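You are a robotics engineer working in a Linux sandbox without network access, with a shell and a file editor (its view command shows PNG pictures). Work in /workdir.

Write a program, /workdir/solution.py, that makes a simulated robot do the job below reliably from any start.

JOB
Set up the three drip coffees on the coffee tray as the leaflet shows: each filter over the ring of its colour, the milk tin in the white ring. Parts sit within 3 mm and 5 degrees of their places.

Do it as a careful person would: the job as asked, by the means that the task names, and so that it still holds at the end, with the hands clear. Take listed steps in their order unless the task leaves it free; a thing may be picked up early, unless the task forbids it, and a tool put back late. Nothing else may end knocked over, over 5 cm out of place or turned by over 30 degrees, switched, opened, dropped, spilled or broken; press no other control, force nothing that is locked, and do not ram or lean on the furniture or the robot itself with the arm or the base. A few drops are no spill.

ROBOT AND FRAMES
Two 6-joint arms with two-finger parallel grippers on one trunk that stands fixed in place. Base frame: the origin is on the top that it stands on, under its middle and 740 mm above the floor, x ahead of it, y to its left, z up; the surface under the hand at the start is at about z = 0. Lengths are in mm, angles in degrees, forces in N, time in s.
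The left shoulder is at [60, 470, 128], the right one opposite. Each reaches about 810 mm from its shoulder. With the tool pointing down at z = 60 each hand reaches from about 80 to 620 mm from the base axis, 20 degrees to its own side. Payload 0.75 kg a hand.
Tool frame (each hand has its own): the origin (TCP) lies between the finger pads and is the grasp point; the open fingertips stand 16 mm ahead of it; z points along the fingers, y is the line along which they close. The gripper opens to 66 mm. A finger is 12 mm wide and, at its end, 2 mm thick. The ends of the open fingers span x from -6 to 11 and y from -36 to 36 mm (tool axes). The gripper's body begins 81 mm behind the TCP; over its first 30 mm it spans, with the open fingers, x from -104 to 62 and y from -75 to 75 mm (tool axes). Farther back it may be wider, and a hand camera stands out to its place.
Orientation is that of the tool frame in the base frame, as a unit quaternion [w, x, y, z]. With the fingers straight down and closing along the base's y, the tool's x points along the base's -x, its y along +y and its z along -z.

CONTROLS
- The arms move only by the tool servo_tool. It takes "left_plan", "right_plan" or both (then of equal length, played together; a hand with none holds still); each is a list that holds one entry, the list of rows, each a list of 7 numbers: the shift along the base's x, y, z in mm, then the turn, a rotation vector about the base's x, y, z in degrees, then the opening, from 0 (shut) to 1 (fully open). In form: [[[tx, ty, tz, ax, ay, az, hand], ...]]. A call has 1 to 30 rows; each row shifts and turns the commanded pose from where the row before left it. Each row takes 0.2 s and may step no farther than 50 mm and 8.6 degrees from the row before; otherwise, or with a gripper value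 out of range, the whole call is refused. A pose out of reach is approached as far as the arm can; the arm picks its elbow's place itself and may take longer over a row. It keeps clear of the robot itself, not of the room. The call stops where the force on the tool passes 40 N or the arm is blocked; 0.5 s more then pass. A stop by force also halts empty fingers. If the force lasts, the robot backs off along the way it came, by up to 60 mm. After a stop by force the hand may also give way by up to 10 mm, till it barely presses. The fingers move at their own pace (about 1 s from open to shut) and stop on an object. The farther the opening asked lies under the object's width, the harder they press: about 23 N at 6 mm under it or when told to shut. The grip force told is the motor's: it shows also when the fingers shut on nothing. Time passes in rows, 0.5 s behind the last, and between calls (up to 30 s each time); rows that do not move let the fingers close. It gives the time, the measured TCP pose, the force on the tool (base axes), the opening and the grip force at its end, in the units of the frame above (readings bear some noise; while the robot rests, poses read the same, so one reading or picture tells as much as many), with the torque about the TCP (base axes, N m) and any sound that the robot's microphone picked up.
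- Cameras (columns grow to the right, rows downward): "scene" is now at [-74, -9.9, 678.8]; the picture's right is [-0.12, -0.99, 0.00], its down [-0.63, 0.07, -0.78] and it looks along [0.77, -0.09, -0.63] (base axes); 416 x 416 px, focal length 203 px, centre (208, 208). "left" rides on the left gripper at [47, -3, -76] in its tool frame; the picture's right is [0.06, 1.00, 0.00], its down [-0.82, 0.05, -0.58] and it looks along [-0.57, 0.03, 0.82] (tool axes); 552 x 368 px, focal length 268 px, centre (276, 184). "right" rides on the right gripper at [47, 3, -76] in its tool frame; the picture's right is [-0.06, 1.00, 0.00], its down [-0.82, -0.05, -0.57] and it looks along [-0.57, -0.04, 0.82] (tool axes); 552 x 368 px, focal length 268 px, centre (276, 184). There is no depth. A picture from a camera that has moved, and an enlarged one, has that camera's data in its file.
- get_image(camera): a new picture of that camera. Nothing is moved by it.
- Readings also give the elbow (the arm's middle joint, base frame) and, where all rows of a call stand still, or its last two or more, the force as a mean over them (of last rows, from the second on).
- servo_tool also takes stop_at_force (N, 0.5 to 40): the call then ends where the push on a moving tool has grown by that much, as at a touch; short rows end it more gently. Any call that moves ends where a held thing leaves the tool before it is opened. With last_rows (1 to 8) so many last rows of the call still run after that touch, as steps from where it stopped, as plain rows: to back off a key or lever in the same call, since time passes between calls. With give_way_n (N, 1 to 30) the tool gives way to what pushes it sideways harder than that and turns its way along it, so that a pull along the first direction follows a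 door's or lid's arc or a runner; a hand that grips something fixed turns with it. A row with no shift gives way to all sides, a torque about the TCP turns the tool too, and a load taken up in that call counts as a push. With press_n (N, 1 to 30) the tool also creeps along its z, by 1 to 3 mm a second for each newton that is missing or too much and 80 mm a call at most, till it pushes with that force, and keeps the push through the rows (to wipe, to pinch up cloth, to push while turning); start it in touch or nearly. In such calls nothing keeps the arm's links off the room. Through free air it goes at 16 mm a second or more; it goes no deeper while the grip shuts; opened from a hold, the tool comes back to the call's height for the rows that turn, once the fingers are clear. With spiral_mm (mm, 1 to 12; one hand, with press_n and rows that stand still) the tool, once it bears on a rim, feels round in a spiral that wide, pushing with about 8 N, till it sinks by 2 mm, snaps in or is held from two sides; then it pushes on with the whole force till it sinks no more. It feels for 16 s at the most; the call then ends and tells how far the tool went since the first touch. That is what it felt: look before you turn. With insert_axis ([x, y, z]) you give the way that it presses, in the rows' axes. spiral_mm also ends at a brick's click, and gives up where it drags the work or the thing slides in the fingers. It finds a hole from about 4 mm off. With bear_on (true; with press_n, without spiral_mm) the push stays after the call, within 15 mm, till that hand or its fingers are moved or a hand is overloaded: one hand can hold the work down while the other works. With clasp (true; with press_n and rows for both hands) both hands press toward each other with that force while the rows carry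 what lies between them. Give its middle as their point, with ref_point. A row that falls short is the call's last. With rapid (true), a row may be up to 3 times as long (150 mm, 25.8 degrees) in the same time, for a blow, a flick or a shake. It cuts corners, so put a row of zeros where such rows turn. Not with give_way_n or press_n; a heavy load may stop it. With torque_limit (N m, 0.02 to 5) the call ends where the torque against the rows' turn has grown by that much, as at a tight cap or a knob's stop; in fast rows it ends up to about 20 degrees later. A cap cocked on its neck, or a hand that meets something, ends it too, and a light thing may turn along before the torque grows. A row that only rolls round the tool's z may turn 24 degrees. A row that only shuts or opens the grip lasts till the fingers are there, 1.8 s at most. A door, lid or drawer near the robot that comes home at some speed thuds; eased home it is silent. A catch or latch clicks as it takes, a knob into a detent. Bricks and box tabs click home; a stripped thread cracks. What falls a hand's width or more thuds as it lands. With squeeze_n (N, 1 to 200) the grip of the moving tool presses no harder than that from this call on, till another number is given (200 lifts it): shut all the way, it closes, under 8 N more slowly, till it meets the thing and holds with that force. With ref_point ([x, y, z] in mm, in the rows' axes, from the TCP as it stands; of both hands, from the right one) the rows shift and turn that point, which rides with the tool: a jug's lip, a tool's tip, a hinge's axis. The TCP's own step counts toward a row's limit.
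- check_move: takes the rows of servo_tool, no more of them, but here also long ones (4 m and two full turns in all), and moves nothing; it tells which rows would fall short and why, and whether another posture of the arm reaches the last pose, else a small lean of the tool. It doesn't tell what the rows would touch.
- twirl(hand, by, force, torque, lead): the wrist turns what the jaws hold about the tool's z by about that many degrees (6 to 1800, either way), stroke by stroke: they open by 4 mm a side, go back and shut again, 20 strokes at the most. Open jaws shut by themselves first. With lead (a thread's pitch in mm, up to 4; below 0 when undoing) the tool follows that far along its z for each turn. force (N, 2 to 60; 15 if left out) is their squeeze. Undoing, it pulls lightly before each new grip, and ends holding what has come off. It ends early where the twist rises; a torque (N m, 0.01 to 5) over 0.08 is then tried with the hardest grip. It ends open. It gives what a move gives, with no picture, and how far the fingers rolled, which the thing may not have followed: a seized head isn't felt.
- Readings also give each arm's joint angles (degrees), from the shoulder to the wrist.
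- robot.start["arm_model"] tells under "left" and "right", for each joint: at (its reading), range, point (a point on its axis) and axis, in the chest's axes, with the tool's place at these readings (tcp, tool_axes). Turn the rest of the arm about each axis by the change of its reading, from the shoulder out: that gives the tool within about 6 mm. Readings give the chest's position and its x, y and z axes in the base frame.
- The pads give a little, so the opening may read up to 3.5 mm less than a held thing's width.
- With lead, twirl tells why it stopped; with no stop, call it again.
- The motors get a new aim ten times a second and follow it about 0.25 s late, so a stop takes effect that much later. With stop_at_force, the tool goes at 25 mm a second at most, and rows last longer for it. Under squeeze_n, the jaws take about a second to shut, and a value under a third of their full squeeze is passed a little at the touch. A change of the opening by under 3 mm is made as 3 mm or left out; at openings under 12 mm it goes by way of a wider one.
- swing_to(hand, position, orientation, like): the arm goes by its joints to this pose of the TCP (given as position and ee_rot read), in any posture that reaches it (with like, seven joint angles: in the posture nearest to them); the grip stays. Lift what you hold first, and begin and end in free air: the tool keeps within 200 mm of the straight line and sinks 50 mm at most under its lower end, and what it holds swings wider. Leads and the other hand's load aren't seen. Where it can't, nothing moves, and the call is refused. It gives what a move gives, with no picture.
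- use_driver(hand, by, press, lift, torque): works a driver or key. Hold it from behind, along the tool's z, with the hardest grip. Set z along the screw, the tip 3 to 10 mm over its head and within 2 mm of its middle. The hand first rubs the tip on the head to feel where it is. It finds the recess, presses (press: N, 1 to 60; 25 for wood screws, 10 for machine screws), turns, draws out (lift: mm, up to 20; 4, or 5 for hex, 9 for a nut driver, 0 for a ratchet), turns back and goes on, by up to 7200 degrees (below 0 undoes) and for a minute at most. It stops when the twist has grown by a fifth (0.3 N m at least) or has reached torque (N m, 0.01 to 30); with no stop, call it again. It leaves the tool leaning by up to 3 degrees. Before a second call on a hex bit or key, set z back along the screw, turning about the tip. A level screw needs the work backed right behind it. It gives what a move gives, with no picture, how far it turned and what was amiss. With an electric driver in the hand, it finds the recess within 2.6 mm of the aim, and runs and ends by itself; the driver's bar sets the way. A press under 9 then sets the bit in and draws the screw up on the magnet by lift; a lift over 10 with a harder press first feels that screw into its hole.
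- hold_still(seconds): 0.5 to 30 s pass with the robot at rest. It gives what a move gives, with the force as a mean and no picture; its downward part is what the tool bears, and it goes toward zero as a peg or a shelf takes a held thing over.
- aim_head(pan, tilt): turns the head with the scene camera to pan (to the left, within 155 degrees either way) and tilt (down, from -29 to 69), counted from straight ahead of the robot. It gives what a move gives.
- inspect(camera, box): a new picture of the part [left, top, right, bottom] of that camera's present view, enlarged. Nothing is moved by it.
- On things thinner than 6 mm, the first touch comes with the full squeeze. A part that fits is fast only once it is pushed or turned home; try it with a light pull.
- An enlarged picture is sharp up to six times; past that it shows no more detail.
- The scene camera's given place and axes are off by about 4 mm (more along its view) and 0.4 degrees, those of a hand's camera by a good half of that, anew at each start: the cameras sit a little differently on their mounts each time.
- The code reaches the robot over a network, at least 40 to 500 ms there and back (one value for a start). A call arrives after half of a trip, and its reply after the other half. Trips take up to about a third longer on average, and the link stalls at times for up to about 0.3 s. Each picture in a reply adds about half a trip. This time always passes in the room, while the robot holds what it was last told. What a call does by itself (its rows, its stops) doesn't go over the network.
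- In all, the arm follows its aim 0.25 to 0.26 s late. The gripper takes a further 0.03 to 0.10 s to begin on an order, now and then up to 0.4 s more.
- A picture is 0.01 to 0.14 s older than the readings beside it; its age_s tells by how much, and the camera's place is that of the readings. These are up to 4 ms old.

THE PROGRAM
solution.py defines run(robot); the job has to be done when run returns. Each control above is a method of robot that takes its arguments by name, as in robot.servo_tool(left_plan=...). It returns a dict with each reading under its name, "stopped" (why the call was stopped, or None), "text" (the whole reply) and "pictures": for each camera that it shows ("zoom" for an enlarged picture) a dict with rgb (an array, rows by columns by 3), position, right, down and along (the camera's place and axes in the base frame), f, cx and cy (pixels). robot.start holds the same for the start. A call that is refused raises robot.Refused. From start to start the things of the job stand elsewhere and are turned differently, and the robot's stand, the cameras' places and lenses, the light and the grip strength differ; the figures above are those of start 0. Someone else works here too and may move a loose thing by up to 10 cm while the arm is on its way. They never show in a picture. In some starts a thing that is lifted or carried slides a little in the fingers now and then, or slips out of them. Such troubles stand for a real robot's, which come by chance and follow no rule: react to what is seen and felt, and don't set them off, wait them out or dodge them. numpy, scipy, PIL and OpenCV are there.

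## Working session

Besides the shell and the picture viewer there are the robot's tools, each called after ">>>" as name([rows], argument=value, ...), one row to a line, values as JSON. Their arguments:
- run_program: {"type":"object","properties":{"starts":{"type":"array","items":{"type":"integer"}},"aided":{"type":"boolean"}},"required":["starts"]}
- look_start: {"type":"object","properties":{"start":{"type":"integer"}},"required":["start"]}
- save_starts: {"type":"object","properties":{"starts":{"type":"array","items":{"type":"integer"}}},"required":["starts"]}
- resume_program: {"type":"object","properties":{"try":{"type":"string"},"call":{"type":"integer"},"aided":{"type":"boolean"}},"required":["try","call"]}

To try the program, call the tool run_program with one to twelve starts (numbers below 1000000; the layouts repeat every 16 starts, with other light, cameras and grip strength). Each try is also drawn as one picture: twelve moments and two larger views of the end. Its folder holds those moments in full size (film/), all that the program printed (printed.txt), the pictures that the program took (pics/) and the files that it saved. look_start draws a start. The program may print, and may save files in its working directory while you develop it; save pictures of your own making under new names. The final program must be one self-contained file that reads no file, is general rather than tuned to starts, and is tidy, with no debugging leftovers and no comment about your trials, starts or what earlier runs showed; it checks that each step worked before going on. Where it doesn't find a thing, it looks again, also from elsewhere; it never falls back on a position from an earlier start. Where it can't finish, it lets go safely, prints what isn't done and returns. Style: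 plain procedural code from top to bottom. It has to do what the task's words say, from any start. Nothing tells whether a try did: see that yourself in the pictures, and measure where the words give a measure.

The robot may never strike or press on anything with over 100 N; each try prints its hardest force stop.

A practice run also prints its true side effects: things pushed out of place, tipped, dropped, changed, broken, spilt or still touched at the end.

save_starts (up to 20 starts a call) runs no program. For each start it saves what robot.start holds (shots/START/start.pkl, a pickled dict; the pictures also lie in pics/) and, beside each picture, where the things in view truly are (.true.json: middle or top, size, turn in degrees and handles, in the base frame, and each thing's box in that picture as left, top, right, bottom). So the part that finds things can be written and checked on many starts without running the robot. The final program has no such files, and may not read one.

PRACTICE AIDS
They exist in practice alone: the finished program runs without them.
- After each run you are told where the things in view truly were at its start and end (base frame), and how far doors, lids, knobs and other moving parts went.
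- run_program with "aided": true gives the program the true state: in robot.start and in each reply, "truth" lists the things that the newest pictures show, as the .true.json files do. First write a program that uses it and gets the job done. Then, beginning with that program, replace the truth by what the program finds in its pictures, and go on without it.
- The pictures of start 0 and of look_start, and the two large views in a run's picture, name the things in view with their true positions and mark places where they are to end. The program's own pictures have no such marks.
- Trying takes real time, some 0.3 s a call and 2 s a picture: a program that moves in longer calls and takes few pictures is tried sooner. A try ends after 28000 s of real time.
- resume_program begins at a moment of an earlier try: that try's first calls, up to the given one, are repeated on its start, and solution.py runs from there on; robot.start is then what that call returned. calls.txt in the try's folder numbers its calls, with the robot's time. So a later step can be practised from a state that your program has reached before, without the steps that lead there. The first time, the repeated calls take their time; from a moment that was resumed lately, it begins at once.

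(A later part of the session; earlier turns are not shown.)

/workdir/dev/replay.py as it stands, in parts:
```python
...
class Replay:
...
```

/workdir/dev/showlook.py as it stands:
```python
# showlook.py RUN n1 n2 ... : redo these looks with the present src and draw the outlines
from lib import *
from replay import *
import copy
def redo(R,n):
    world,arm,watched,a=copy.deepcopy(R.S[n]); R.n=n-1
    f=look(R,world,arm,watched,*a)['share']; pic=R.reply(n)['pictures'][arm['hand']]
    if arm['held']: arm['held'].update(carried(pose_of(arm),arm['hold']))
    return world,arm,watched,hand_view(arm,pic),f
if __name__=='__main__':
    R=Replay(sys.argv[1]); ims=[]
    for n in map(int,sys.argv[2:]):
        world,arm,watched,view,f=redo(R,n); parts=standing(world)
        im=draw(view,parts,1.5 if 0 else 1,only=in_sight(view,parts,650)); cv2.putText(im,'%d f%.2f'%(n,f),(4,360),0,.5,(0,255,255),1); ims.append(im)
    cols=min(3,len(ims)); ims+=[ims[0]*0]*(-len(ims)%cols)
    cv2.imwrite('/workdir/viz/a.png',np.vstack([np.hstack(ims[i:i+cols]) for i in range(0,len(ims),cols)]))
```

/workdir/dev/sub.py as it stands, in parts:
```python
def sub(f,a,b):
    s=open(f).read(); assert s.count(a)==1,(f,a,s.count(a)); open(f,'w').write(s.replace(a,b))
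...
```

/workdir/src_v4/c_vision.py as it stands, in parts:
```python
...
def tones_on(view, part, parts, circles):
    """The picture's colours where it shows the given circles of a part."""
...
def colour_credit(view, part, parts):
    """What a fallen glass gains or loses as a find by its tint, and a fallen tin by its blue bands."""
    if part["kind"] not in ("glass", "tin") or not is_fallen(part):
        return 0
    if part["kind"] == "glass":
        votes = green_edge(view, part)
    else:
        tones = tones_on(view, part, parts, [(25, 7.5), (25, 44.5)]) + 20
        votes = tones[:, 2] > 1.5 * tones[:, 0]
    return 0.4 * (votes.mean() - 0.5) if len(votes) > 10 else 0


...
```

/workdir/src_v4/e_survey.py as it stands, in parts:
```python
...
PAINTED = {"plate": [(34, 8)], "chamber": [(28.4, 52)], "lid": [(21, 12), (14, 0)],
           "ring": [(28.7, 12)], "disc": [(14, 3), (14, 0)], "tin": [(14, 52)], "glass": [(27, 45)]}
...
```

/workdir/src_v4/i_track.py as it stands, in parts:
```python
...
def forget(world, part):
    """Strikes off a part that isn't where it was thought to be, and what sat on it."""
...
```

```bash
cd /workdir; cat src/g_motion.py src/h_look.py
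```

```text
# ---------------------------------------------------------------- moving an arm

# The hand lies off its reading by: joint offsets, sag of four joints per N m, shift and
# tilt of the shoulder, shift and tilt of the tool, and a rest that holds only nearby.
ERROR_SIZES = np.r_[np.array([1, 1, 1, 2, 2, 3, 0.3, 0.5, 2, 2]) * DEG, 6, 6, 3, 0.5 * DEG, 0.5 * DEG,
                    0.7, 0.7, 0.7, 0.3 * DEG, 0.3 * DEG, [0.5] * 3, [0.12 * DEG] * 3]
NEARBY = slice(20, 26)
# A joint rests off its command by a sag, and by friction against its last motion.
SAG_PER_TORQUE = np.array([0, -0.18, -0.13, -1.6, -1.0, 0]) * DEG
FRICTION = np.array([0.33, 0.15, 0, 0, 0.1, 0.2]) * DEG
FRICTION_PER_TORQUE = np.array([0, 0.09, 0.135, 0, 0, 0]) * DEG
MOST_LEAD = np.array([0.8, 0.8, 2.0, 0.8, 2.0, 0.8]) * DEG
SQUEEZE = 16
NUDGE = 4.0


def new_arm(hand, reply):
    arm = {"hand": hand, "errors": np.zeros(len(ERROR_SIZES)), "spread": np.diag(ERROR_SIZES ** 2),
           "directions": np.zeros(6), "lead": np.zeros(6), "opening": FULL_OPENING, "held": None,
           "looked_from": np.zeros(3)}
    note_reading(arm, reply)
    return arm


def note_reading(arm, reply):
    hand = arm["hand"]
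    w, x, y, z = reply[hand + "_ee_rot"]
    arm["read"] = np.array(reply[hand + "_position"], float), Rotation.from_quat([x, y, z, w]).as_matrix()
    arm["q"] = inverse(hand, *arm["read"])[0]
    arm["width"] = reply[hand + "_opening"]
    arm["posture"] = list(reply[hand + "_joint angles"])


def true_pose(hand, q, errors):
    """Where the tool truly is at these joint readings."""
    sag = np.r_[0, errors[6:10], 0] * gravity_torques(hand, q)
    position, axes = forward(hand, q + errors[:6] + sag)[:2]
    tilt = turn([*errors[13:15], 0])
    position = tilt @ (position + axes @ errors[15:18] - SHOULDER[hand]) + SHOULDER[hand]
    return (position + errors[10:13] + errors[20:23],
            turn(errors[23:]) @ tilt @ axes @ turn([*errors[18:20], 0]))


def pose_of(arm):
    return true_pose(arm["hand"], arm["q"], arm["errors"])


def twist_between(start, end):
    return np.r_[end[0] - start[0], turn_of(end[1] @ start[1].T)]


def joints_for(arm, pose):
    """The readings at which the tool truly takes the pose; short of reach it leans more."""
    hand, aim = arm["hand"], pose
    for _ in range(3):
        q = inverse(hand, *aim)[0]
        read, true = forward(hand, q), true_pose(hand, q, arm["errors"])
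        aim = read[0] + pose[0] - true[0], pose[1] @ true[1].T @ read[1]
    return inverse(hand, *leaned(hand, aim, 2))[0]


def lag_of(arm, q, directions):
    """How far the commands lead the joints when these come in the given directions."""
    torques = gravity_torques(arm["hand"], q)
    return SAG_PER_TORQUE * torques + directions * (FRICTION + FRICTION_PER_TORQUE * np.abs(torques))


def command_for(arm, q, directions):
    command = q + lag_of(arm, q, directions) + arm["lead"]
    command[2] = max(command[2], LOWEST[2])
    return forward(arm["hand"], command)[:2]


def swing(robot, arm, command):
    """Moves the arm by its joints, which also makes its commanded pose known."""
    x, y, z, w = Rotation.from_matrix(command[1]).as_quat().tolist()
    try:
        note_reading(arm, robot.swing_to(hand=arm["hand"], position=command[0].tolist(),
                                         orientation=[w, x, y, z], like=arm["posture"]))
    except robot.Refused:
        command = arm["read"]
    arm["command"] = command


def send(robot, arm, commands):
    """Plays commanded poses as rows. Returns whether they ran without a stop."""
    rows = []
    for command in commands:
        twist = twist_between(arm["command"], command) / [1, 1, 1, DEG, DEG, DEG]
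        count = int(max(np.linalg.norm(twist[:3]) / 48, np.linalg.norm(twist[3:]) / 8.4)) + 1
        rows += [[*(twist / count).tolist(), arm["opening"] / FULL_OPENING]] * count
        arm["command"] = command
    for first in range(0, len(rows), 30):
        plan = {arm["hand"] + "_plan": [rows[first:first + 30]]}
        try:
            reply = robot.servo_tool(**plan, squeeze_n=SQUEEZE)
        except robot.Refused:
            reply = dict(robot.hold_still(seconds=0.5), stopped="refused")
        note_reading(arm, reply)
        if reply["stopped"]:
            arm["directions"], arm["lead"] = np.zeros(6), np.zeros(6)
            swing(robot, arm, command_for(arm, arm["q"], 0))
            return False
    return True


def set_opening(robot, arm, opening):
    arm["opening"] = min(opening, FULL_OPENING)
    return send(robot, arm, [arm["command"]] * 2)


def follow(robot, arm, corners):
    """Takes the tool along straight legs, each begun and ended slowly."""
    pose, q, commands = pose_of(arm), arm["q"], []
    arm["lead"] = np.zeros(6)
    for corner in corners:
        way = distance_between(pose, corner)
        times = np.linspace(0, 1, int(min(27, 2 + way / 40 + 0.7 * np.sqrt(way))) + 1)
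        shares = times ** 2 * (3 - 2 * times)
        path = np.array([q] + [joints_for(arm, each)
                               for each in poses_between(arm["hand"], pose, corner, shares[1:])])
        directions = np.clip(np.diff(path, axis=0) / np.diff(shares)[:, None] / (0.04 * DEG), -1, 1)
        leg = [command_for(arm, q, 0.7 * directions[0])]
        leg += [command_for(arm, each, direction) for each, direction in zip(path[1:], directions)]
        if len(commands) + len(leg) > 29:
            if not send(robot, arm, commands):
                return False
            commands = []
        pose, q, commands = corner, path[-1], commands + leg
        arm["directions"] = directions[-1]
    return send(robot, arm, commands)


def place_of(pose, point):
    return pose[0] + pose[1] @ point


def nudge(robot, arm, shift, axes, point, way):
    """A small step that shifts a point of the tool, and turns the tool toward the axes if it can.

    The wrist makes the fine corrections. The three big joints stick, so they only go on
    in the directions that the way of approach asks of them.
    """
    hand, q, last = arm["hand"], arm["q"], arm["directions"]
    position, read, joint_axes, joint_points = forward(hand, q)
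    slopes = np.c_[np.cross(joint_axes, position + read @ point - joint_points), joint_axes].T
    onward = np.linalg.solve(slopes, np.r_[way, 0, 0, 0])
    allowed = np.where(np.abs(onward) > 0.04 * DEG, np.sign(onward), np.rint(last))[:3]
    low = np.r_[np.where(allowed < 0, -1, -1e-6), -1, -1, -1]
    high = np.r_[np.where(allowed > 0, 1, 1e-6), 1, 1, 1]
    weights = 1 / np.array([0.3, 0.3, 0.6, 1.5 * DEG, 1.5 * DEG, 1.0 * DEG])
    wanted = np.r_[shift, turn_of(axes @ pose_of(arm)[1].T)]
    step = lsq_linear(np.vstack([slopes * weights[:, None], np.eye(6) / (5 * DEG)]),
                      np.r_[wanted * weights, np.zeros(6)], (low, high)).x
    lead = inverse(hand, *arm["command"])[0] - q - lag_of(arm, q, last)
    arm["lead"] = np.clip((arm["lead"] + lead) / 2, -MOST_LEAD, MOST_LEAD)
    arm["directions"] = np.where(np.abs(step) > 0.02 * DEG, np.sign(step), last)
    return send(robot, arm, [command_for(arm, q + step, arm["directions"])])


def ease_to(robot, arm, pose, point, way, tolerance, gate=0.0):
    """Feeds a point of the tool along the way to where the pose puts it, and mends its aim.

    The gate, so far before the end, is passed only when well aimed. Returns whether the
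    point got there, or stuck just short of it and well past the gate.
    """
    waits, pushes, nearest, outside = 0, 0, np.inf, True
    for _ in range(30):
        miss = place_of(pose, point) - place_of(pose_of(arm), point)
        ahead = miss @ way
        aside = miss - ahead * way
        if ahead < nearest - 1:
            nearest, pushes = ahead, 0
        if outside and ahead < gate:
            waits, outside = 0, False
        advance = np.clip(ahead, 0, NUDGE)
        if ahead < 1.2 and np.linalg.norm(aside) < tolerance + max(0, -ahead - 1) / 2 + waits / 8:
            return True
        if ahead > gate > 0 and np.linalg.norm(aside) > 1.1 + waits / 8:
            advance = min(advance, max(0, ahead - gate - 3))
        waits += advance < 1.2
        pushes += advance / NUDGE / (2 if ahead > gate + 4 > 4 else 1)
        if pushes > 4.5:
            break
        if not nudge(robot, arm, aside + advance * way, pose[1], point, way):
            return False
    return ahead < (min(gate - 2, 4) if gate else 2.5)


def travel(robot, world, arm, pose, anyhow=False):
    """Takes the hand and what it holds to a pose, over the things in between.

    With anyhow, it takes the highest way where no way keeps the usual room.
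    """
    hand, held, start = arm["hand"], arm["held"], pose_of(arm)
    load = None if held is None else load_of(held, arm["hold"])
    opening = arm["width"] if held else max(arm["width"], arm["opening"])
    corners = route(world, hand, start, pose, opening, standing(world, held), load)
    if corners is None:
        if not anyhow:
            return False
        corners = [raised(hand, start, 320, 0), raised(hand, pose, 320, 0), pose]
    ways = [distance_between(a, b) for a, b in zip([start] + corners, corners)]
    return follow(robot, arm, [corner for corner, way in zip(corners[:-1], ways) if way > 1] + [pose])


def park(robot, world, arm):
    """Takes the hand out of the way and out of the head camera's sight."""
    home = HOME[arm["hand"]], pointing(0, 0)
    for _ in range(3):
        if distance_between(pose_of(arm), home) > 50:
            travel(robot, world, arm, home, anyhow=True)


# ---------------------------------------------------------------- looking with a hand

def find_mount(arm, picture):
    """Where the hand's camera truly sits on the tool, by how it sees the open fingers."""
    view = view_of(picture)
    view["p"], view["R"] = hold_of(arm["read"], view)
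    fingers = dict(new_part("fingers", None, [0, 0, 0]), lines=FINGER_LINES)
    steps = np.c_[view["R"].T * [[0.6], [0.6], [1.5]], np.zeros((3, 3))]
    twist, _ = best_twist(view, *visible_outline(view, fingers, []),
                          twist_grid((steps[0], 12), (steps[1], 12), (steps[2], 6)), np.zeros(3), 1.2)
    shift_body(view, -twist, np.zeros(3))
    share, _ = fit([(view, fingers)], [loose([view], 3, 0.3, [0, 0, 10])], [], (3, 2, 1.5))[0]
    return share, (view["p"], view["R"])


def carried(pose, hold):
    """The place and axes of something that rides with the tool."""
    return {"p": pose[0] + pose[1] @ hold[0], "R": pose[1] @ hold[1]}


def hand_view(arm, picture):
    view = dict(view_of(picture), **carried(pose_of(arm), arm["mount"]))
    position, axes = arm["mount"]
    view["blocks"] = gripper_blocks((-position @ axes, axes.T), arm["width"], 1.5, False)
    return view


def fade_nearby_error(arm):
    """Lets go of the error that held only where the hand last looked from."""
    position = pose_of(arm)[0]
    kept = 0.95 * np.exp(-np.linalg.norm(position - arm["looked_from"]) / 150)
    arm["looked_from"] = position
    arm["errors"][NEARBY] *= kept
    arm["spread"][NEARBY] *= kept
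    arm["spread"][:, NEARBY] *= kept
    arm["spread"][NEARBY, NEARBY] += (1 - kept ** 2) * np.diag(ERROR_SIZES[NEARBY] ** 2)


def error_slopes(arm):
    """How the tool's true pose changes with each of the arm's errors."""
    pose = pose_of(arm)
    return np.array([twist_between(pose, true_pose(arm["hand"], arm["q"], arm["errors"] + step)) / step.sum()
                     for step in np.diag(0.01 * ERROR_SIZES)]).T


def coarse_twist(view, sightings, parts, spread, pivot):
    """The twist of the hand, within its spread, that lays the known things on the edges."""
    outlines = [visible_outline(view, part, parts) for _, part in sightings]
    points, tangents = (np.vstack(each) for each in zip(*outlines))
    if len(points) < 30:
        return np.zeros(6)
    sample = points[::len(points) // 60 + 1]
    slopes = np.array([(project(view, pivot + (sample - pivot) @ turn(step[3:]).T + step[:3])
                        - project(view, sample)).ravel() / 1e-4 for step in 1e-4 * np.eye(6)]).T
    root = np.linalg.cholesky(spread)
    _, sizes, ways = np.linalg.svd(slopes @ root / np.sqrt(len(sample)), full_matrices=False)
    axes = [(root @ way * 3 / count, count) for way, size, most in zip(ways, sizes, (22, 22, 5, 3))
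            if (count := min(most, int(1.5 * size)))]
    if not axes:
        return np.zeros(6)
    return -best_twist(view, points, tangents, twist_grid(*axes), pivot, 1.5)[0]


def in_sight(view, parts, farthest):
    middles = np.array([middle_of(part) for part in parts])
    depths = (middles - view["p"]) @ view["R"][:, 2]
    seen = inside(view, project(view, middles), -80) & (depths > 20) & (depths < farthest)
    return [part for part, shows in zip(parts, seen) if shows]


def between_pads(part, pose):
    """The unknown for a held part: it can shift and swing along the pads, but hardly across."""
    unknown = loose([part], [3, 0.6, 3], [1.5, 4, 1.5], pose[0] + 10 * pose[1][:, 2])
    frame = np.kron(np.eye(2), pose[1])
    unknown["prior"] = frame @ unknown["prior"] @ frame.T
    return unknown


def follow_handles(view, part, others):
    """Turns a chamber about its axis, by up to 25 degrees, till its handles lie on their edges."""
    for degrees, count in ((1.5, 16), (0.4, 6)):
        points, tangents = visible_outline(view, part, others, 1.0)
        own = np.linalg.norm(((points - part["p"]) @ part["R"])[:, :2], axis=1) > 30
        if own.sum() < 15:
            return
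        twists = twist_grid((np.r_[0, 0, 0, degrees * DEG * part["R"][:, 2]], count))
        twist, score = best_twist(view, points[own], tangents[own], twists, part["p"], 1.2)
        if score < 0.2:
            return
        shift_body(part, twist, part["p"])


def find_held(view, part, pose, others):
    """Fits the held part; if it isn't where it was, searches along the pads. Returns its share."""
    share, _ = fit([(view, part)], [between_pads(part, pose)], others)[0]
    pivot, (x, y, z) = pose[0] + 10 * pose[1][:, 2], pose[1].T
    twists = twist_grid((np.r_[x, 0, 0, 0], 10), (np.r_[z, 0, 0, 0], 12), (np.r_[0, 0, 0, 2 * DEG * y], 10))
    before = dict(part)
    for swung, enough in ((0, 0.7), (35, 0.5), (-35, 0.5)):
        if share >= enough:
            break
        trial = dict(before)
        shift_body(trial, np.r_[0, 0, 0, swung * DEG * y], pivot)
        points, tangents = visible_outline(view, trial, others)
        if len(points) > 10:
            shift_body(trial, best_twist(view, points, tangents, twists, pivot, 2.0)[0], pivot)
        better, count = fit([(view, trial)], [between_pads(trial, pose)], others)[0]
        if better > share + 0.1 and count > 30:
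            part.update(p=trial["p"], R=trial["R"])
            share = better
    if part["kind"] == "chamber":
        follow_handles(view, part, others)
    return share


def find_again(view, part, others):
    """Searches a finger's width around a part's place, also for it tipped. Returns its share."""
    trial = dict(part)
    pixel = np.linalg.norm(middle_of(part) - view["p"]) / view["f"]
    for shift, degrees in ((3.0, 5.0), (1.0, 2.0)):
        points, tangents = visible_outline(view, trial, others)
        if len(points) < 20:
            return 0
        pivot = points.mean(0)
        twists = tilts_and_shifts(trial, [(shift, 4), (shift, 4), (shift, 3)], degrees, 3)
        blur = max(1.0, round(0.6 * shift / pixel))
        shift_body(trial, best_twist(view, points, tangents, twists, pivot, blur)[0], pivot)
    share, _ = fit([(view, trial)], [loose([trial], 3, 3, pivot)], others, (3, 2, 1.5, 1.5))[0]
    if share > max(0.5, part.get("share", 0) + 0.1):
        part.update(p=trial["p"], R=trial["R"], share=share)
    return part.get("share", 0)


def look(robot, world, arm, watched=None, shift=1.0, degrees=0.2):
    """Takes a picture with the hand and learns from it where the hand truly is.

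    The held part and the watched one are fitted too, the latter as far as the shift and
    the degrees allow. Both get "share", the share of their outline that was found, and
    the view that is returned gets that share for all that stands in sight. What should
    show but doesn't is marked as doubted.
    """
    fade_nearby_error(arm)
    picture = robot.get_image(camera=arm["hand"])["pictures"][arm["hand"]]
    view, pose, held = hand_view(arm, picture), pose_of(arm), arm["held"]
    riders = [view]
    if held:
        held.update(carried(pose, arm["hold"]))
        held["share"] = find_held(view, held, pose, standing(world, held))
        arm["hold"] = hold_of(pose, held)
        riders.append(held)
    if watched:
        watched["share"] = 0
    parts = in_sight(view, standing(world, held), 650)
    if not parts:
        return dict(view, share=0)
    marks = [dict(part) for part in parts]
    slopes = error_slopes(arm)
    spread = slopes @ arm["spread"] @ slopes.T
    hand = {"bodies": riders, "pivot": pose[0], "prior": np.linalg.inv(spread)}
    sightings = [(view, mark) for mark in marks]
    hand["twist"] = coarse_twist(view, sightings, marks + riders[1:], spread, pose[0])
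    for body in riders:
        shift_body(body, hand["twist"], pose[0])
    unknowns = [loose([mark], shift, degrees, mark["p"]) if part is watched
                else loose([mark], [0.5, 0.5, 0.3], 0.2, mark["p"]) for part, mark in zip(parts, marks)]
    support = fit(sightings, [hand] + unknowns, marks + riders[1:], (7, 5, 3, 2, 1.5, 1.5))
    found = sum(share * count for share, count in support) / (sum(count for _, count in support) + 20)
    if found > 0.3:
        gain = arm["spread"] @ slopes.T @ hand["prior"]
        arm["errors"] += gain @ hand["twist"]
        arm["spread"] -= gain @ (spread - hand["spread"]) @ gain.T
        for part, mark, (share, count) in zip(parts, marks, support):
            if part is watched:
                part["share"] = share
                if share > 0.35:
                    part.update(p=mark["p"], R=mark["R"])
            elif share < 0.2 and count > 45:
                part["doubted"] = True
    if held:
        held.update(carried(pose_of(arm), arm["hold"]))
    return dict(view, share=found, **carried(pose_of(arm), arm["mount"]))


def check_place(robot, world, arm, part, shift, degrees):
    """Looks at a part at rest and corrects its place. Returns the view if it was found."""
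    view = look(robot, world, arm, part, shift, degrees)
    if part["share"] < 0.6:
        find_again(view, part, standing(world, part))
    if part["kind"] == "chamber" and part["share"] > 0.4:
        if not part.get("handles"):
            turn_handles(view, part, standing(world, part))
        follow_handles(view, part, standing(world, part))
    if part["kind"] == "tin" and part["share"] > 0.4 and is_fallen(part):
        read_label(view, part, standing(world, part))
    return view if part["share"] > 0.4 else None


def overlooking(hand, place, distance, height, swerve=0):
    """A pose from which the hand's camera has the place in sight, so far out from the shoulder."""
    heading = heading_of(hand, place)
    position = SHOULDER[hand] * [1, 1, 0] + about_z(heading) @ [distance, 0, height]
    return leaned(hand, (position, pointing(heading + swerve * DEG, max(0, distance - 400) / 4 * DEG)), 20)


def get_bearings(robot, world, arm):
    """Finds the camera's mount, then the arm's errors from two high views of the tray.

    Returns whether the hand made out the things on the table.
    """
    hand, tray = arm["hand"], world["tray"]["p"]
    own_side = tray + 0.45 * (SHOULDER[hand] - tray) * [0, 1, 0]
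    best, good = -1, 0
    for place, distance, height, swerve in ((own_side, 400, 210, 0), (tray, 480, 215, 8),
                                            (tray, 440, 240, -8), (own_side, 450, 180, 0)):
        if not travel(robot, world, arm, overlooking(hand, place, distance, height, swerve)):
            continue
        if best < 0.8:
            share, mount = find_mount(arm, robot.get_image(camera=hand)["pictures"][hand])
            if share > best:
                best, arm["mount"] = share, mount
        good += look(robot, world, arm)["share"] > 0.3
        if good == 2:
            break
    return good > 0
```

```bash
cd /workdir; cat src/i_track.py src/j_job.py; cat dev/x_log.py
```

```text
# ---------------------------------------------------------------- keeping track of the table

def note_changes(world):
    """Marks where the head's picture has changed, but for the known parts, and where parts were lost."""
    first, now = world["head"]["tones"], world["latest"]["tones"]
    difference = now * np.median((first + 1) / (now + 1)) - first
    mask = np.clip(np.linalg.norm(cv2.GaussianBlur(difference, (0, 0), 0.6), axis=2) / 14 - 0.6, 0, 1)
    mask = cv2.morphologyEx(mask, cv2.MORPH_CLOSE, np.ones((7, 7)))
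    for parts, mark in ((world["lost"], 0.5), (world["parts"], 0)):
        for part in parts:
            pixels = project(world["head"], skin_in_place(part))
            shape = cv2.fillConvexPoly(0 * mask, cv2.convexHull(np.int32(np.rint(pixels))), 1)
            mask = np.maximum(mask, mark * shape) if mark else mask * (1 - shape)
    world["changed"] = cv2.GaussianBlur(mask, (0, 0), 1.2)


def survey(robot, world, area):
    """With both hands parked, an enlarged view of an area of the table."""
    for arm in world["arms"].values():
        park(robot, world, arm)
    whole = robot.get_image(camera="scene")["pictures"]["scene"]
    world["latest"] = view_of(whole)
    world.setdefault("head", world["latest"])
    corners = box_corners([*area[0], 0], [*area[1], 100])
    return head_view(world, stitched(whole, head_tiles(robot, world, corners, 70)))


def first_survey(robot, world):
    """Finds the tray, the mat, the leaflet and the parts. Returns whether the tray was found."""
    for pan, tilt in ((-6, 50), (0, 44), (-12, 56)):
        robot.aim_head(pan=pan, tilt=tilt)
        world.pop("head", None)
        view = survey(robot, world, WORK_AREA)
        if found := find_rings(view, []):
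            break
    else:
        return False
    world["rings"], world["tray"] = found
    world["mat"] = find_mat(view, world["tray"])
    refine_head(view, world, False)
    world["mat"] = find_mat(view, world["tray"])
    find_parts(view, world, WORK_AREA)
    refine_head(view, world, False)
    world["mat"] = find_mat(view, world["tray"])
    refine_head(view, world, True)
    world["leaflet"], world["ground"] = find_leaflet(world["head"]), ground_of(world)
    return True


def forget(world, part):
    """Strikes off a part that isn't where it was thought to be, and what sat on it."""
    world["parts"] = [other for other in world["parts"] if other is not part]
    world["lost"].append(part)
    for other in world["parts"]:
        if other.get("seat") is part:
            forget(world, other)


def follow_tray(view, world):
    """Finds the tray anew if it has been moved, and with it what stands on it."""
    rings = [dict(ring) for ring in world["rings"].values()]
    placed = [part for part in world["parts"] if part.get("ring")]
    support = fit([(view, ring) for ring in rings], [loose(rings, 0.3, 0.1, world["tray"]["p"])],
                  world["parts"], (2, 1.5))
    if sum((share - 0.25) * count for share, count in support) > 0:
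        return
    found = find_rings(view, [])
    if found and np.linalg.norm(found[1]["p"] - world["tray"]["p"]) > 3:
        old, new = ([rings[colour]["p"] for colour in ("white", "red")] for rings in (world["rings"], found[0]))
        twist = np.r_[found[1]["p"] - world["tray"]["p"], turn_of(aligning(unit(old[0] - old[1]), unit(new[0] - new[1])))]
        for body in placed + list(world["rings"].values()) + [world["tray"]]:
            shift_body(body, twist, world["tray"]["p"])
        world["ground"] = ground_of(world)


def look_over(robot, world, place, height):
    """Takes the nearer hand to where its camera looks down on a place. Returns its arm, or None."""
    hand = nearer_hand(place)
    arm = world["arms"][hand]
    far = np.linalg.norm((place - SHOULDER[hand])[:2])
    pose = overlooking(hand, place, np.interp(far, [180, 480, 640, 760], [100, 400, 470, 500]), height)
    arm["opening"] = FULL_OPENING
    return arm if make_ready(robot, world, arm) and travel(robot, world, arm, pose) else None


def borne_out(robot, world, part):
    """Whether a close look with a hand shows the part where it was found."""
    place = middle_of(part)
    arm = look_over(robot, world, place, 150) or look_over(robot, world, place, 260)
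    return bool(arm and check_place(robot, world, arm, part, 2.0, 3.0))


def search(robot, world, view, area, likely, least):
    """Looks for the missing parts, fallen ones too, and has a hand check the weaker finds."""
    found = find_parts(view, world, area, likely, True, least)
    for part in found:
        if part["share"] < 0.8 and not borne_out(robot, world, part):
            forget(world, part)
    return found


def search_by_hand(robot, world):
    """Looks for the missing parts with the hands: where they were last, then all over the mat."""
    mat = world["mat"]
    places = [part["p"] for part in world["lost"][::-1]
              if (part["kind"], part["colour"]) in missing_parts(world)]
    places = places[:4] + [mat["p"] + mat["R"] @ [x, y, 0] for x, y in (
        (150, 100), (110, 330), (-110, 300), (150, -100), (110, -330), (-110, -300))]
    for place in places:
        if not (missing_parts(world) and (arm := look_over(robot, world, place, 235))):
            continue
        view = look(robot, world, arm)
        for part in world["lost"][::-1]:
            if ((part["kind"], part["colour"]) in missing_parts(world) and part.get("ring")
                    and placed_part(world, part["kind"], part["ring"]) is None
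                    and placed_part(world, SEATS[part["kind"]][0], part["ring"]) is part["seat"]):
                part["share"] = 0
                if find_again(view, part, standing(world)) > 0.65:
                    world["parts"].append(part)
                    judge_seat(view, world, part)
        search(robot, world, view, np.clip([place[:2] - 150, place[:2] + 150], *TABLE_AREA), anywhere, 0.5)


def resurvey(robot, world):
    """Looks over the table again, and finds anew the parts that aren't where they were."""
    view = survey(robot, world, TABLE_AREA)
    follow_tray(view, world)
    covered = [part.get("seat") for part in world["parts"]]
    for part in world["parts"]:
        part["costs"] = {}
        if part["kind"] in ("glass", "plate") and any(part is seat for seat in covered):
            continue
        trial = dict(part)
        share, count = fit([(view, trial)], [freedom(world, trial)], standing(world, part))[0]
        if share < (0.2 if part.get("ring") else 0.35) if count > 25 else part.get("doubted") and not part.get("ring"):
            forget(world, part)
        elif not part.get("ring") and share > 0.5 and np.linalg.norm(trial["p"] - part["p"]) > 3:
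            part.update(p=trial["p"], R=trial["R"])
    for part in standing(world):
        part.pop("doubted", None)
    note_changes(world)
    likely = partial(changed_at, world)
    find_parts(view, world, TABLE_AREA, likely, least=0.8)
    for _ in range(3):
        if not search(robot, world, view, TABLE_AREA, likely, 0.42):
            break
    search_by_hand(robot, world)


def make_ready(robot, world, arm):
    """Gets the other hand out of the way. Returns whether this one knows where it is."""
    for other in world["arms"].values():
        if other is not arm:
            park(robot, world, other)
    arm["ready"] = arm.get("ready") or get_bearings(robot, world, arm)
    return arm["ready"]


def set_level(view, world, part, height):
    """Fits a part anew that is known to stand level at that height."""
    rim = part["p"] + part["R"][:, 2] * SHAPES[part["kind"]]["rims"][0][1]
    part.update(p=np.r_[rim[:2], height], R=about_z(yaw_of(part["R"])))
    fit([(view, part)], [loose([part], [1.5, 1.5, 0.2], [0.05, 0.05, 0.5], part["p"])],
        standing(world, part), (2.5, 2, 1.5))


def judge_seat(view, world, part):
    """Notes how a part over its ring is amiss, if it is, and whether to set it once more."""
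    goal = goal_of(world, part["kind"], part["ring"])
    seated = abs(part["p"][2] - goal["p"][2]) < 2.5 and tilt_of(part) < 4.5 * DEG
    if seated:
        set_level(view, world, part, goal["p"][2])
    off = np.linalg.norm((part["p"] - world["rings"][part["ring"]]["p"])[:2])
    mendable = np.linalg.norm((part["p"] - goal["p"])[:2]) > 1 and part["kind"] != "disc"
    turned = 0
    if part["kind"] == "chamber":
        turned = abs((yaw_of(part["R"]) - yaw_of(goal["R"]) + np.pi / 2) % np.pi - np.pi / 2)
    part["fault"] = ("doesn't sit level" if not seated else "is off its place" if off > 3
                     else "is turned" if turned > 5 * DEG else None)
    part["settings"] = part.get("settings", 0) + 1
    part["again"] = (part["settings"] < (5 if part["fault"] else 3)
                     and (not seated or turned > 3 * DEG or off > 2.2 and mendable))


# ---------------------------------------------------------------- taking and setting down

PINCH = np.array([0, 0, 10.0])
# A part is let go this far over its seat, so that it isn't dragged along it.
FALL = 2.8


def release(robot, arm, opening):
    """Opens the fingers and draws them back along their length."""
    arm["held"] = None
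    set_opening(robot, arm, opening)
    follow(robot, arm, [backed_off(pose_of(arm), BACK_OFF)])


def check_hold(robot, world, arm, seat=None):
    """Looks how the part sits in the fingers. Returns what went wrong, or None."""
    view = look(robot, world, arm, seat, 0.7)
    if arm["held"]["share"] < 0.35:
        return "it can't be made out in the fingers"
    return "its seat can't be made out" if seat and view["share"] < 0.3 else None


def still_holds(arm):
    return arm["width"] > arm["gripped"] - 6


def take(robot, world, arm, move):
    """Grips and lifts the part. Returns what went wrong, or None."""
    part = move["part"]
    low, _, width, wide, _ = grip_of(part, move["lean"])
    arm["opening"] = wide
    planned = gripping(part, move["lean"], move["take"])
    if not travel(robot, world, arm, backed_off(planned, BACK_OFF)):
        return "the hand didn't get to it"
    if not check_place(robot, world, arm, part, 1.0, 0.3 if tilt_of(part) < DEG else 3.0):
        forget(world, part)
        return "it isn't where it was"
    pose = gripping(part, move["lean"], move["take"])
    if distance_between(planned, pose) > 20 or any(other.get("doubted") for other in standing(world)):
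        return "things have moved"
    pose = leaned(arm["hand"], pose, 3)
    if not (follow(robot, arm, [backed_off(pose, 16)]) and ease_to(robot, arm, pose, PINCH, pose[1][:, 2], 1.3)):
        release(robot, arm, wide)
        return "the fingers didn't get round it"
    set_opening(robot, arm, 0)
    if abs(arm["width"] + 1 - width) > 4.5:
        release(robot, arm, wide)
        forget(world, part)
        return "the fingers didn't close on it"
    pose = pose_of(arm)
    pinched = part["p"] + part["R"][:, 2] * low
    part["p"] = part["p"] - pose[1][:, 1] * ((pinched - pose[0]) @ pose[1][:, 1])
    arm.update(held=part, hold=hold_of(pose, part), gripped=arm["width"])
    lifted = shifted(pose, (LIFT + depth_of(part)) * UP)
    part.update(seat=None, ring=None, costs={})
    if not (follow(robot, arm, [lifted]) and still_holds(arm)):
        return "it didn't come up with the hand"
    return check_hold(robot, world, arm)


def present_goal(world, move):
    """The move's goal by the latest knowledge of its seat."""
    goal = move["goal"]
    if goal.get("ring") is None:
        return goal
    return setting_down(goal_of(world, goal["kind"], goal["ring"]), move["lean"], move["put"])


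def putting(world, arm, move):
    """The tool's pose that brings the part, as it is held, to its goal; None if there is none."""
    hand, (place, held_axes), goal = arm["hand"], arm["hold"], present_goal(world, move)
    seat = goal.get("seat")
    others = [part for part in standing(world, arm["held"]) if part is not seat]
    for swerve in (0,) if goal["kind"] == "chamber" and seat else (0, 10, -10, 20, -20):
        axes = gripping(goal, move["lean"], move["put"] + swerve * DEG)[1]
        axes = aligning(axes @ held_axes[:, 2], goal["R"][:, 2]) @ axes
        if goal["kind"] == "chamber" and seat:
            off = yaw_of(goal["R"]) - yaw_of(axes @ held_axes)
            axes = about_z((off + np.pi / 2) % np.pi - np.pi / 2) @ axes
        level = axes
        for _ in range(3):
            axes = leaned(hand, (goal["p"] - axes @ place, axes), 3)[1]
        if np.linalg.norm(turn_of(axes @ level.T)) > 2.5 * DEG:
            continue
        for higher in range(25 if goal["kind"] == "disc" and seat else 4):
            pose = goal["p"] - axes @ place + higher * UP, axes
            points, margins = robot_points(hand, [pose, backed_off(pose, 20)], grip_of(goal, move["lean"])[4])
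            if (clearance(points, margins, others, [world["leaflet"]]).min() > -2 and reach_left(hand, pose) > 0
                    and clearance(points, margins, [seat] if seat else [], world["ground"]).min() > -1):
                return pose
    return None


def put(robot, world, arm, move, anyhow=False):
    """Carries the held part to its goal and lowers it. Returns what went wrong, or None."""
    hand, goal = arm["hand"], move["goal"]
    seat = goal.get("seat")
    watched = seat if seat and seat["kind"] != "ring" else None
    for _ in range(3):
        if (pose := putting(world, arm, move)) is None:
            return "it has shifted too far in the fingers"
        rim = goal["p"][2] + move["rise"] - HOVER
        gate = max(0, rim - place_of(pose, arm["hold"][0])[2])
        over = leaned(hand, shifted(pose, (gate + HOVER) * UP), 5)
        if not (travel(robot, world, arm, over, anyhow) and still_holds(arm)):
            return "it didn't get to its place"
        for stop_at_height, tolerance in ((FALL, 0.7), (FALL, 0.9)) if seat else ((1.5, 3),):
            if (trouble := check_hold(robot, world, arm, watched)) and not anyhow:
                return trouble
            if (pose := putting(world, arm, move)) is None:
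                return "it has shifted too far in the fingers"
            arrived = ease_to(robot, arm, shifted(pose, stop_at_height * UP), arm["hold"][0], -UP, tolerance,
                              gate - stop_at_height)
            if not still_holds(arm):
                return "it slipped out"
            if not arrived:
                break
        if arrived or anyhow:
            return None
        follow(robot, arm, [over])
    return "it doesn't go into its seat"


def let_go(robot, world, arm, move):
    """Opens the fingers, backs off, and looks whether the part stands where it should."""
    part, goal = arm["held"], move["goal"]
    part.update(carried(pose_of(arm), arm["hold"]))
    release(robot, arm, grip_of(part, move["lean"])[4])
    if goal.get("ring"):
        height = goal_of(world, part["kind"], goal["ring"])["p"][2]
    else:
        height = resting(world, part["p"][None, :2])[0][0, 2]
    if not is_fallen(goal):
        part.update(p=np.r_[part["p"][:2], height], R=aligning(part["R"][:, 2], UP) @ part["R"],
                    seat=goal.get("seat"), ring=goal.get("ring"))
    if not (view := check_place(robot, world, arm, part, [2, 2, 1], [1.5, 1.5, 3])):
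        forget(world, part)
        return "it isn't where it was let go"
    if goal.get("ring"):
        judge_seat(view, world, part)
    elif rests_level(world, part):
        set_level(view, world, part, height)
    return None


def set_aside(robot, world, arm, move):
    """After trouble, sets down what the hand holds on a free spot nearby."""
    part, hand = arm["held"], arm["hand"]
    here = pose_of(arm)[0]
    spots = sorted(free_spots(world, part), key=lambda pair: np.linalg.norm((pair[0] - here)[:2]) / 50
                   + max(0, 30 - pair[1]) / 4 + stretch(hand, pair[0]))
    for spot, _ in spots[::2]:
        if not still_holds(arm):
            break
        azimuth = heading_of(hand, spot)
        stop = setting_down(dict(part, p=spot, R=np.eye(3), seat=None, ring=None), move["lean"], azimuth)
        if is_fallen(move["goal"]):
            stop = laid_at(move["goal"], spot, azimuth)
        aside = dict(move, goal=stop, put=azimuth, rise=HOVER)
        if putting(world, arm, aside) is not None and put(robot, world, arm, aside, anyhow=True) is None:
            let_go(robot, world, arm, aside)
            return
    lose(robot, world, arm, move)


def lose(robot, world, arm, move):
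    """Takes the hand away from a part that has left it, and notes where that part may be."""
    part, goal = arm["held"], move["goal"]
    part.update(carried(pose_of(arm), arm["hold"]))
    if goal.get("ring") and np.linalg.norm((part["p"] - goal["p"])[:2]) < 20:
        part.update({key: goal_of(world, part["kind"], goal["ring"])[key] for key in ("p", "seat", "ring")})
    forget(world, part)
    release(robot, arm, arm["width"] + 6 if still_holds(arm) else grip_of(part, move["lean"])[4])


def do_move(robot, world, move):
    """Takes a part and sets it down. Returns what went wrong, or None."""
    arm, part = world["arms"][move["hand"]], move["part"]
    if not make_ready(robot, world, arm):
        return "the hand's camera doesn't make out the table"
    trouble = take(robot, world, arm, move) or put(robot, world, arm, move)
    if trouble is None:
        return let_go(robot, world, arm, move)
    if arm["held"] and not still_holds(arm):
        lose(robot, world, arm, move)
        return "it slipped out"
    part.setdefault("failed", []).append(move)
    if arm["held"]:
        set_aside(robot, world, arm, move)
    return trouble


# ---------------------------------------------------------------- the job

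MOST_MOVES, MOST_TROUBLES = 70, 14


def name_of(kind, colour):
    return f"{colour} {kind}" if colour else kind


def set_up(robot, world):
    """Moves part after part. It ends when a fresh look shows nothing more that can be done."""
    search_by_hand(robot, world)
    troubles, just_looked = 0, False
    for _ in range(MOST_MOVES):
        move = next_move(world)
        if move is None and just_looked or troubles == MOST_TROUBLES:
            return
        trouble = do_move(robot, world, move) if move else None
        if trouble:
            print(f"The {name_of(move['part']['kind'], move['part']['colour'])}: {trouble}.")
            troubles += 1
        just_looked = move is None
        if trouble or move is None or any(part.get("doubted") for part in standing(world)):
            resurvey(robot, world)


def report(world):
    faults = [f"there is no {goal['kind']} at the {goal['ring']} ring" for goal in open_goals(world, COUNT)]
    faults += [f"the {part['kind']} at the {part['ring']} ring {part['fault']}"
               for part in world["parts"] if part.get("ring") and part["fault"]]
    print("Not done: " + "; ".join(faults) + "." if faults else "The three coffees and the tin are set up.")


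def run(robot):
    world = {"arms": {hand: new_arm(hand, robot.start) for hand in HANDS}, "parts": [], "lost": []}
    rows = [[[0, 0, 20, 0, 0, 0, 1]] * 2]
    robot.servo_tool(left_plan=rows, right_plan=rows)
    for hand, arm in world["arms"].items():
        swing(robot, arm, (HOME[hand], pointing(0, 0)))
    if not first_survey(robot, world):
        print("Not done: the coffee tray wasn't found, and nothing was moved.")
        return
    set_up(robot, world)
    for arm in world["arms"].values():
        park(robot, world, arm)
    report(world)


# ======== dev logging
import pickle as _pk, time as _tm, traceback as _tb, copy as _cp
_LOG=[]; _SNAP={}; _TXT=[]; _S={'n':0,'truth':[], 't0':_tm.process_time()}
np.set_printoptions(precision=1,suppress=True,linewidth=200)
def note(*a):
    _TXT.append('%3d '%_S['n']+' '.join(str(x) for x in a))
def _strip(r): return dict(r,pictures={k:{a:b for a,b in p.items() if a!='rgb'} for k,p in r.get('pictures',{}).items()})
class _Rec:
    def __init__(s,robot):
        s.r=robot; s.start=robot.start; s.Refused=robot.Refused; _LOG.append(('start',{},_strip(robot.start)))
    def __getattr__(s,name):
        f=getattr(s.r,name)
        def g(**kw):
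            _S['n']+=1
            try: r=f(**kw)
            except s.Refused as e: note('REFUSED',name,e); _S['n']-=1; raise
            _LOG.append((name,kw,_strip(r)))
            if r.get('stopped'): note('STOPPED',name,r['stopped'])
            if 'time' in r: _S['time']=r['time']
            for k in r:
                if 'sound' in k or 'hear' in k: note('SOUND',r[k])
            return r
        return g
def _nm(p): return p['kind']+':'+str(p['colour'] or '')
def _light(world): return {k:v for k,v in world.items() if k not in('head','latest','changed')}
_o={k:globals()[k] for k in 'look do_move run ease_to resurvey follow judge_seat find_again forget set_aside search_by_hand find_parts putting'.split()}
def look(robot,world,arm,watched=None,*a,**k):
    _SNAP[_S['n']+1]=_cp.deepcopy((_light(world),arm,watched,a))
    p0=pose_of(arm); h0=arm.get('hold'); w0=None if watched is None else dict(watched)
    v=_o['look'](robot,world,arm,watched,*a,**k); d=twist_between(p0,pose_of(arm)); t='   look f%.2f d%s %s'%(v['share'],d[:3],d[3:]/DEG)
    if arm['held']: d=twist_between(h0,arm['hold']); t+=' held %.2f %s %s w%.1f'%(arm['held']['share'],d[:3],d[3:]/DEG,arm['width'])
    if watched is not None: d=twist_between((w0['p'],w0['R']),(watched['p'],watched['R'])); t+=' %s %.2f %s %s'%(watched['kind'],watched.get('share',0),d[:3],d[3:]/DEG)
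    note(t)
    for p in standing(world):
        if p.get('doubted'): note('DOUBT',_nm(p),p['p'])
    return v
def find_again(view,part,others):
    w0=dict(part); r=_o['find_again'](view,part,others); d=twist_between((w0['p'],w0['R']),(part['p'],part['R'])); note('AGAIN',_nm(part),'%.2f>%.2f'%(w0.get('share',0),r),d[:3],d[3:]/DEG); return r
def ease_to(robot,arm,pose,point,way,tol,gate=0.0):
    n=_S['n']; r=_o['ease_to'](robot,arm,pose,point,way,tol,gate); note('   ease' if r else 'EASE FAILED',_S['n']-n,place_of(pose_of(arm),point)-place_of(pose,point),'tilt %.1f'%(np.linalg.norm(turn_of(pose_of(arm)[1]@pose[1].T))/DEG)); return r
def forget(world,part): note('FORGET',_nm(part),part['p']); _o['forget'](world,part)
def set_aside(*a): note('ASIDE'); _o['set_aside'](*a)
def search_by_hand(robot,world):
    if missing_parts(world): note('HANDSEARCH',missing_parts(world))
    _o['search_by_hand'](robot,world)
def find_parts(view,world,*a,**k):
    n=len(world['parts']); wanted=missing_parts(world); _o['find_parts'](view,world,*a,**k); r=world['parts'][n:]
    if len(wanted)>8: note('FOUND',len(r),'least %.2f'%min(p['share'] for p in r))
    elif wanted: note('FOUND',[(_nm(p),middle_of(p).round().tolist(),p['R'][:,2].round(2).tolist(),round(float(p['share']),2)) for p in r])
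    return r
def resurvey(robot,world,*a,**k):
    _SNAP['r%d'%(_S['n']+1)]=_cp.deepcopy(_light(world)); note('RESURVEY'); r=_o['resurvey'](robot,world,*a,**k)
    if missing_parts(world): note('MISSING',missing_parts(world))
    return r
def judge_seat(view,world,p):
    z=p['p'][2]; tilt=np.arccos(min(1,p['R'][2,2]))/DEG; _o['judge_seat'](view,world,p)
    note('REDO off' if p['again'] else '   ok off',(p['p']-world['rings'][p['ring']]['p'])[:2].round(1),'dz %.1f tilt %.1f'%(z-goal_of(world,p['kind'],p['ring'])['p'][2],tilt),'yaw %.1f'%((yaw_of(p['R'])-yaw_of(world['tray']['R']))/DEG%180-90) if p['kind']=='chamber' else '',p['fault'] or '')
def do_move(robot,world,m):
    _S['world']=world; p,g,h=m['part'],m['goal'],m['hand']
    note('MOVE t%.0f'%_S.get('time',0),_nm(p),p['p'].round(),'->',g.get('ring') or g['p'].round(),h,'lean %.0f take %.0f put %.0f cost %.0f'%(m['lean']/DEG,(m['take']-heading_of(h,p['p']))/DEG,(m['put']-heading_of(h,g['p']))/DEG,m['cost']))
    t=_o['do_move'](robot,world,m)
    if t: note('TROUBLE',t)
    return t
def run(robot):
    try: _o['run'](_Rec(robot))
    except Exception: note('CRASH',_tb.format_exc()); print(_tb.format_exc()[-600:])
    note('END cpu %.0f'%(_tm.process_time()-_S['t0']))
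    if type(robot).__name__!='Replay':
        open('notes.txt','w').write('\n'.join(_TXT)+'\n'); _pk.dump((_LOG,_SNAP,{k:v for k,v in _S.get('world',{}).get('head',{}).items() if k in('p','R','f','centre')}),open('log.pkl','wb'))
```

```bash
cd /workdir; cat dev/t63.py; cat dev/ev.sh; ls runs | tail -30
```

```text
# redo all resurveys of runs whose world lacks a part, and the hand searches
from t60 import *
from showlook import redo as redo_look
for run in sys.argv[1:]:
    R=Replay(run); print(run)
    for k in [k for k in R.S if isinstance(k,str)]:
        if any(m[0] in('glass','tin') for m in missing_parts(R.S[k])): redo(R,int(k[1:]))
    for n in sorted(k for k in R.S if isinstance(k,int)):
        w,arm,watched,_=R.S[n]
        if watched is None and not arm['held'] and missing_parts(w) and n<250:
            w,arm,_,view,f=redo_look(R,n); c=view['p']+view['R'][:,2]*view['p'][2]/-view['R'][2,2]; t0=time.time()
            F=find_parts(view,w,np.clip([c[:2]-150,c[:2]+150],*TABLE_AREA),anywhere,True,0.3)
            print('  hand',n,c.round(),[(p['kind'],middle_of(p).round().tolist(),p['R'][:,2].round(2).tolist(),round(float(p['share']),2)) for p in F],'%.0fs'%(time.time()-t0),flush=True)
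#!/bin/bash
# events of runs, with the move that they belong to
for r in "$@"; do echo "== $r"; awk '/ MOVE /{m=$0; next} /^ *[0-9]+ [A-Z][A-Z]/{if(m!=""&&$2!="END"&&!($2=="FOUND"&&$4=="least")){print m; m=""} print}' /workdir/runs/$r/notes.txt | cut -c1-220; done
017_start8
018_start10
018_start3
018_start5
018_start9
019_start3
019_start5
019_start9
020_start100
020_start101
020_start102
020_start103
020_start104
020_start105
020_start106
020_start107
020_start108
020_start109
020_start110
020_start111
021_start10
021_start3
021_start5
021_start9
022_start0
022_start1
022_start2
022_start5
022_start6
022_start7
```

```bash
cd /workdir/dev; cat t60.py | head -40; cat > t64.py <<'E'
from t60 import *
from showlook import redo as redo_look
for run in sys.argv[1:]:
    R=Replay(run); out=[]
    for n in sorted(k for k in R.S if isinstance(k,int))[:14]:
        w,arm,watched,_=R.S[n]
        w,arm,_,view,f=redo_look(R,n)
        for p in w['parts']:
            if p['kind']=='tin' and p is not arm['held']:
                t=tones_on(view,p,w['parts'],[(25,7.5),(25,44.5)])+20
                if len(t)>10: out.append(('tin',np.median(t[:,2]/t[:,0]).round(2),np.percentile(t[:,2]/t[:,1],[20,50]).round(2)))
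            if p['colour']=='teal' and p is not arm['held']:
                t=tones_on(view,p,w['parts'],PAINTED[p['kind']])+20
                if len(t)>10: out.append(('teal',np.median(t[:,2]/t[:,0]).round(2),np.percentile(t[:,2]/t[:,1],[50,80]).round(2)))
    print(run)
    for k in('tin','teal'):
        o=[x for x in out if x[0]==k]
        if o: print('  ',k,np.round([min(x[1] for x in o),max(x[1] for x in o)],2),[float(x[2][0 if k=='tin' else 1]) for x in o][:8])
E
np_=1 OMP_NUM_THREADS=1 python3 t64.py 020_start10{0,1,2,3,4,5,6} 2>&1 | tail -30
```

```text
# t60.py RUN n x0 y0 x1 y1: redo the resurvey that began at call n with the present src; draw a crop
from lib import *
from replay import *
import copy,time
def survey_at(R,n):
    w=copy.deepcopy(R.S['r%d'%n]); ns=[k for k,(name,kw,r) in enumerate(R.L) if name=='get_image' and kw['camera']=='scene']
    m=min(k for k in ns if k>=n); whole=R.reply(m)['pictures']['scene']; tiles=[]; m+=1
    while m<len(R.L) and R.L[m][0]=='inspect': tiles.append(R.reply(m)['pictures']['zoom']); m+=1
    w['head']=dict(view_of(R.reply(ns[0])['pictures']['scene']),p=R.H['p'],R=R.H['R']); w['latest']=view_of(whole)
    return w,head_view(w,stitched(whole,tiles))
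def crop(view,parts,box,scale=2,mark=True):
    px=project(view,box_corners([box[0],box[1],0],[box[2],box[3],80])); a=np.int32(px.min(0)).clip(0)*scale; b=np.int32(px.max(0))*scale
    im=draw(view,parts if mark else [],scale); return im[a[1]:b[1],a[0]:b[0]]
def redo(R,n):
    import lib
    w,view=survey_at(R,n); lib.survey=lambda *a: view; lib.search_by_hand=lambda *a: None; lib.borne_out=lambda *a: True; before=list(w['parts']); t0=time.time()
    resurvey(None,w)
    print('r%d %.0fs'%(n,time.time()-t0),'lost',[(p['kind'],p['p'].round().tolist()) for p in before if not any(p is q for q in w['parts'])],
      'found',[(p['kind'],p['colour'],middle_of(p).round().tolist(),p['R'][:,2].round(2).tolist(),round(float(p['share']),2)) for p in w['parts'] if not any(p is q for q in before)],'missing',missing_parts(w),flush=True)
    return w,view
if __name__=='__main__':
    R=Replay(sys.argv[1]); w,view=redo(R,int(sys.argv[2])); box=list(map(float,sys.argv[3:7]))
    if box: cv2.imwrite('/workdir/viz/a.png',np.hstack([crop(view,standing(w),box,2,False),crop(view,standing(w),box)]))
020_start100
   tin [1.02 1.02] [0.98]
   teal [1.7  4.25] [1.04, 1.04, 1.04, 1.04, 1.04, 1.02, 1.02, 1.01]
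020_start101
   tin [0.91 1.76] [0.9, 1.33, 1.42, 1.0]
   teal [1.51 3.93] [0.99, 0.98, 0.98, 0.96, 0.98, 0.99, 1.0, 0.99]
020_start102
   tin [1.36 1.36] [1.02]
   teal [2.84 4.1 ] [1.04, 1.04, 1.04, 1.03, 1.04, 1.04, 1.09, 1.07]
020_start103
   tin [0.91 0.91] [0.92]
   teal [1.91 3.79] [0.98, 0.98, 0.98, 0.97, 0.99, 0.99, 0.96, 0.99]
020_start104
   teal [2.21 4.27] [1.04, 1.04, 1.04, 1.04, 1.04, 1.03, 1.04, 1.03]
020_start105
   tin [0.9  1.21] [0.96, 0.91]
   teal [2.   3.72] [0.97, 0.99, 0.98, 0.98, 0.99, 0.99, 1.0, 1.0]
020_start106
   tin [1.88 2.39] [1.16, 1.33, 1.32, 1.6]
   teal [1.96 4.15] [0.99, 0.98, 0.99, 0.98, 0.97, 1.0, 0.98, 0.99]
```

```bash
cd /workdir/dev; python3 - <<'E'
from sub import *
sub('c_vision.py','''        tones = tones_on(view, part, parts, [(25, 7.5), (25, 44.5)]) + 20
        votes = tones[:, 2] > 1.5 * tones[:, 0]
''','''        red, green, blue = tones_on(view, part, parts, [(25, 7.5), (25, 44.5)]).T + 20
        votes = (blue > 1.5 * red) & (blue > 1.15 * green)
''')
sub('j_job.py','''        just_looked = move is None
''','''        just_looked = move is None
        for part in filter(is_fallen, world["parts"] * just_looked):
            forget(world, part)
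''')
E
cat sub.py; OMP_NUM_THREADS=1 timeout 550 python3 t63.py 020_start107 020_start111 022_start0 022_start1 2>&1 | cut -c1-260 | tail -40
```

```text
def sub(f,a,b):
    s=open(f).read(); assert s.count(a)==1,(f,a,s.count(a)); open(f,'w').write(s.replace(a,b))
def between(f,start,end,b):
    s=open(f).read(); i=s.index(start); j=s.index(end,i) if end else len(s); open(f,'w').write(s[:i]+b+s[j:])
020_start107
r190 55s lost [('glass', [358.0, 239.0, 8.0])] found [('glass', None, [369.0, 235.0, 36.0], [0.85, 0.5, -0.15], 0.71)] missing [('tin', None)]
r226 18s lost [] found [] missing [('tin', None)]
r243 17s lost [] found [] missing [('tin', None)]
r260 17s lost [] found [] missing [('tin', None)]
  hand 203 [457. 319.   0.] [('tin', [463.0, 256.0, 33.0], [-0.7, 0.72, -0.0], 0.31)] 10s
  hand 205 [760.   2.   0.] [('tin', [685.0, -120.0, 29.0], [-0.18, 0.11, 0.98], 0.44)] 4s
  hand 207 [699. 281.   0.] [('tin', [690.0, 336.0, 27.0], [0.41, 0.14, 0.9], 0.37)] 5s
Traceback (most recent call last):
  File "/workdir/dev/t63.py", line 12, in <module>
    F=find_parts(view,w,np.clip([c[:2]-150,c[:2]+150],*TABLE_AREA),anywhere,True,0.3)
  File "/workdir/src/e_survey.py", line 271, in find_parts
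    candidates += guesses(view, world, kind, area, [partial(resting, world)], known, likely)
                  ~~~~~~~^^^^^^^^^^^^^^^^^^^^^^^^^^^^^^^^^^^^^^^^^^^^^^^^^^^^^^^^^^^^^^^^^^^
  File "/workdir/src/e_survey.py", line 179, in guesses
    cells = np.argwhere((scores == cv2.dilate(scores, np.ones((11, 11)))) & (scores > 0))
                                   ~~~~~~~~~~^^^^^^^^^^^^^^^^^^^^^^^^^^^
cv2.error: OpenCV(4.12.0) /io/opencv/modules/imgproc/src/morph.dispatch.cpp:1037: error: (-215:Assertion failed) !src.empty() in function 'dilate'
Traceback (most recent call last):
  File "<stdin>", line 2, in <module>
  File "/workdir/dev/sub.py", line 2, in sub
    s=open(f).read(); assert s.count(a)==1,(f,a,s.count(a)); open(f,'w').write(s.replace(a,b))
      ~~~~^^^
FileNotFoundError: [Errno 2] No such file or directory: 'c_vision.py'
```

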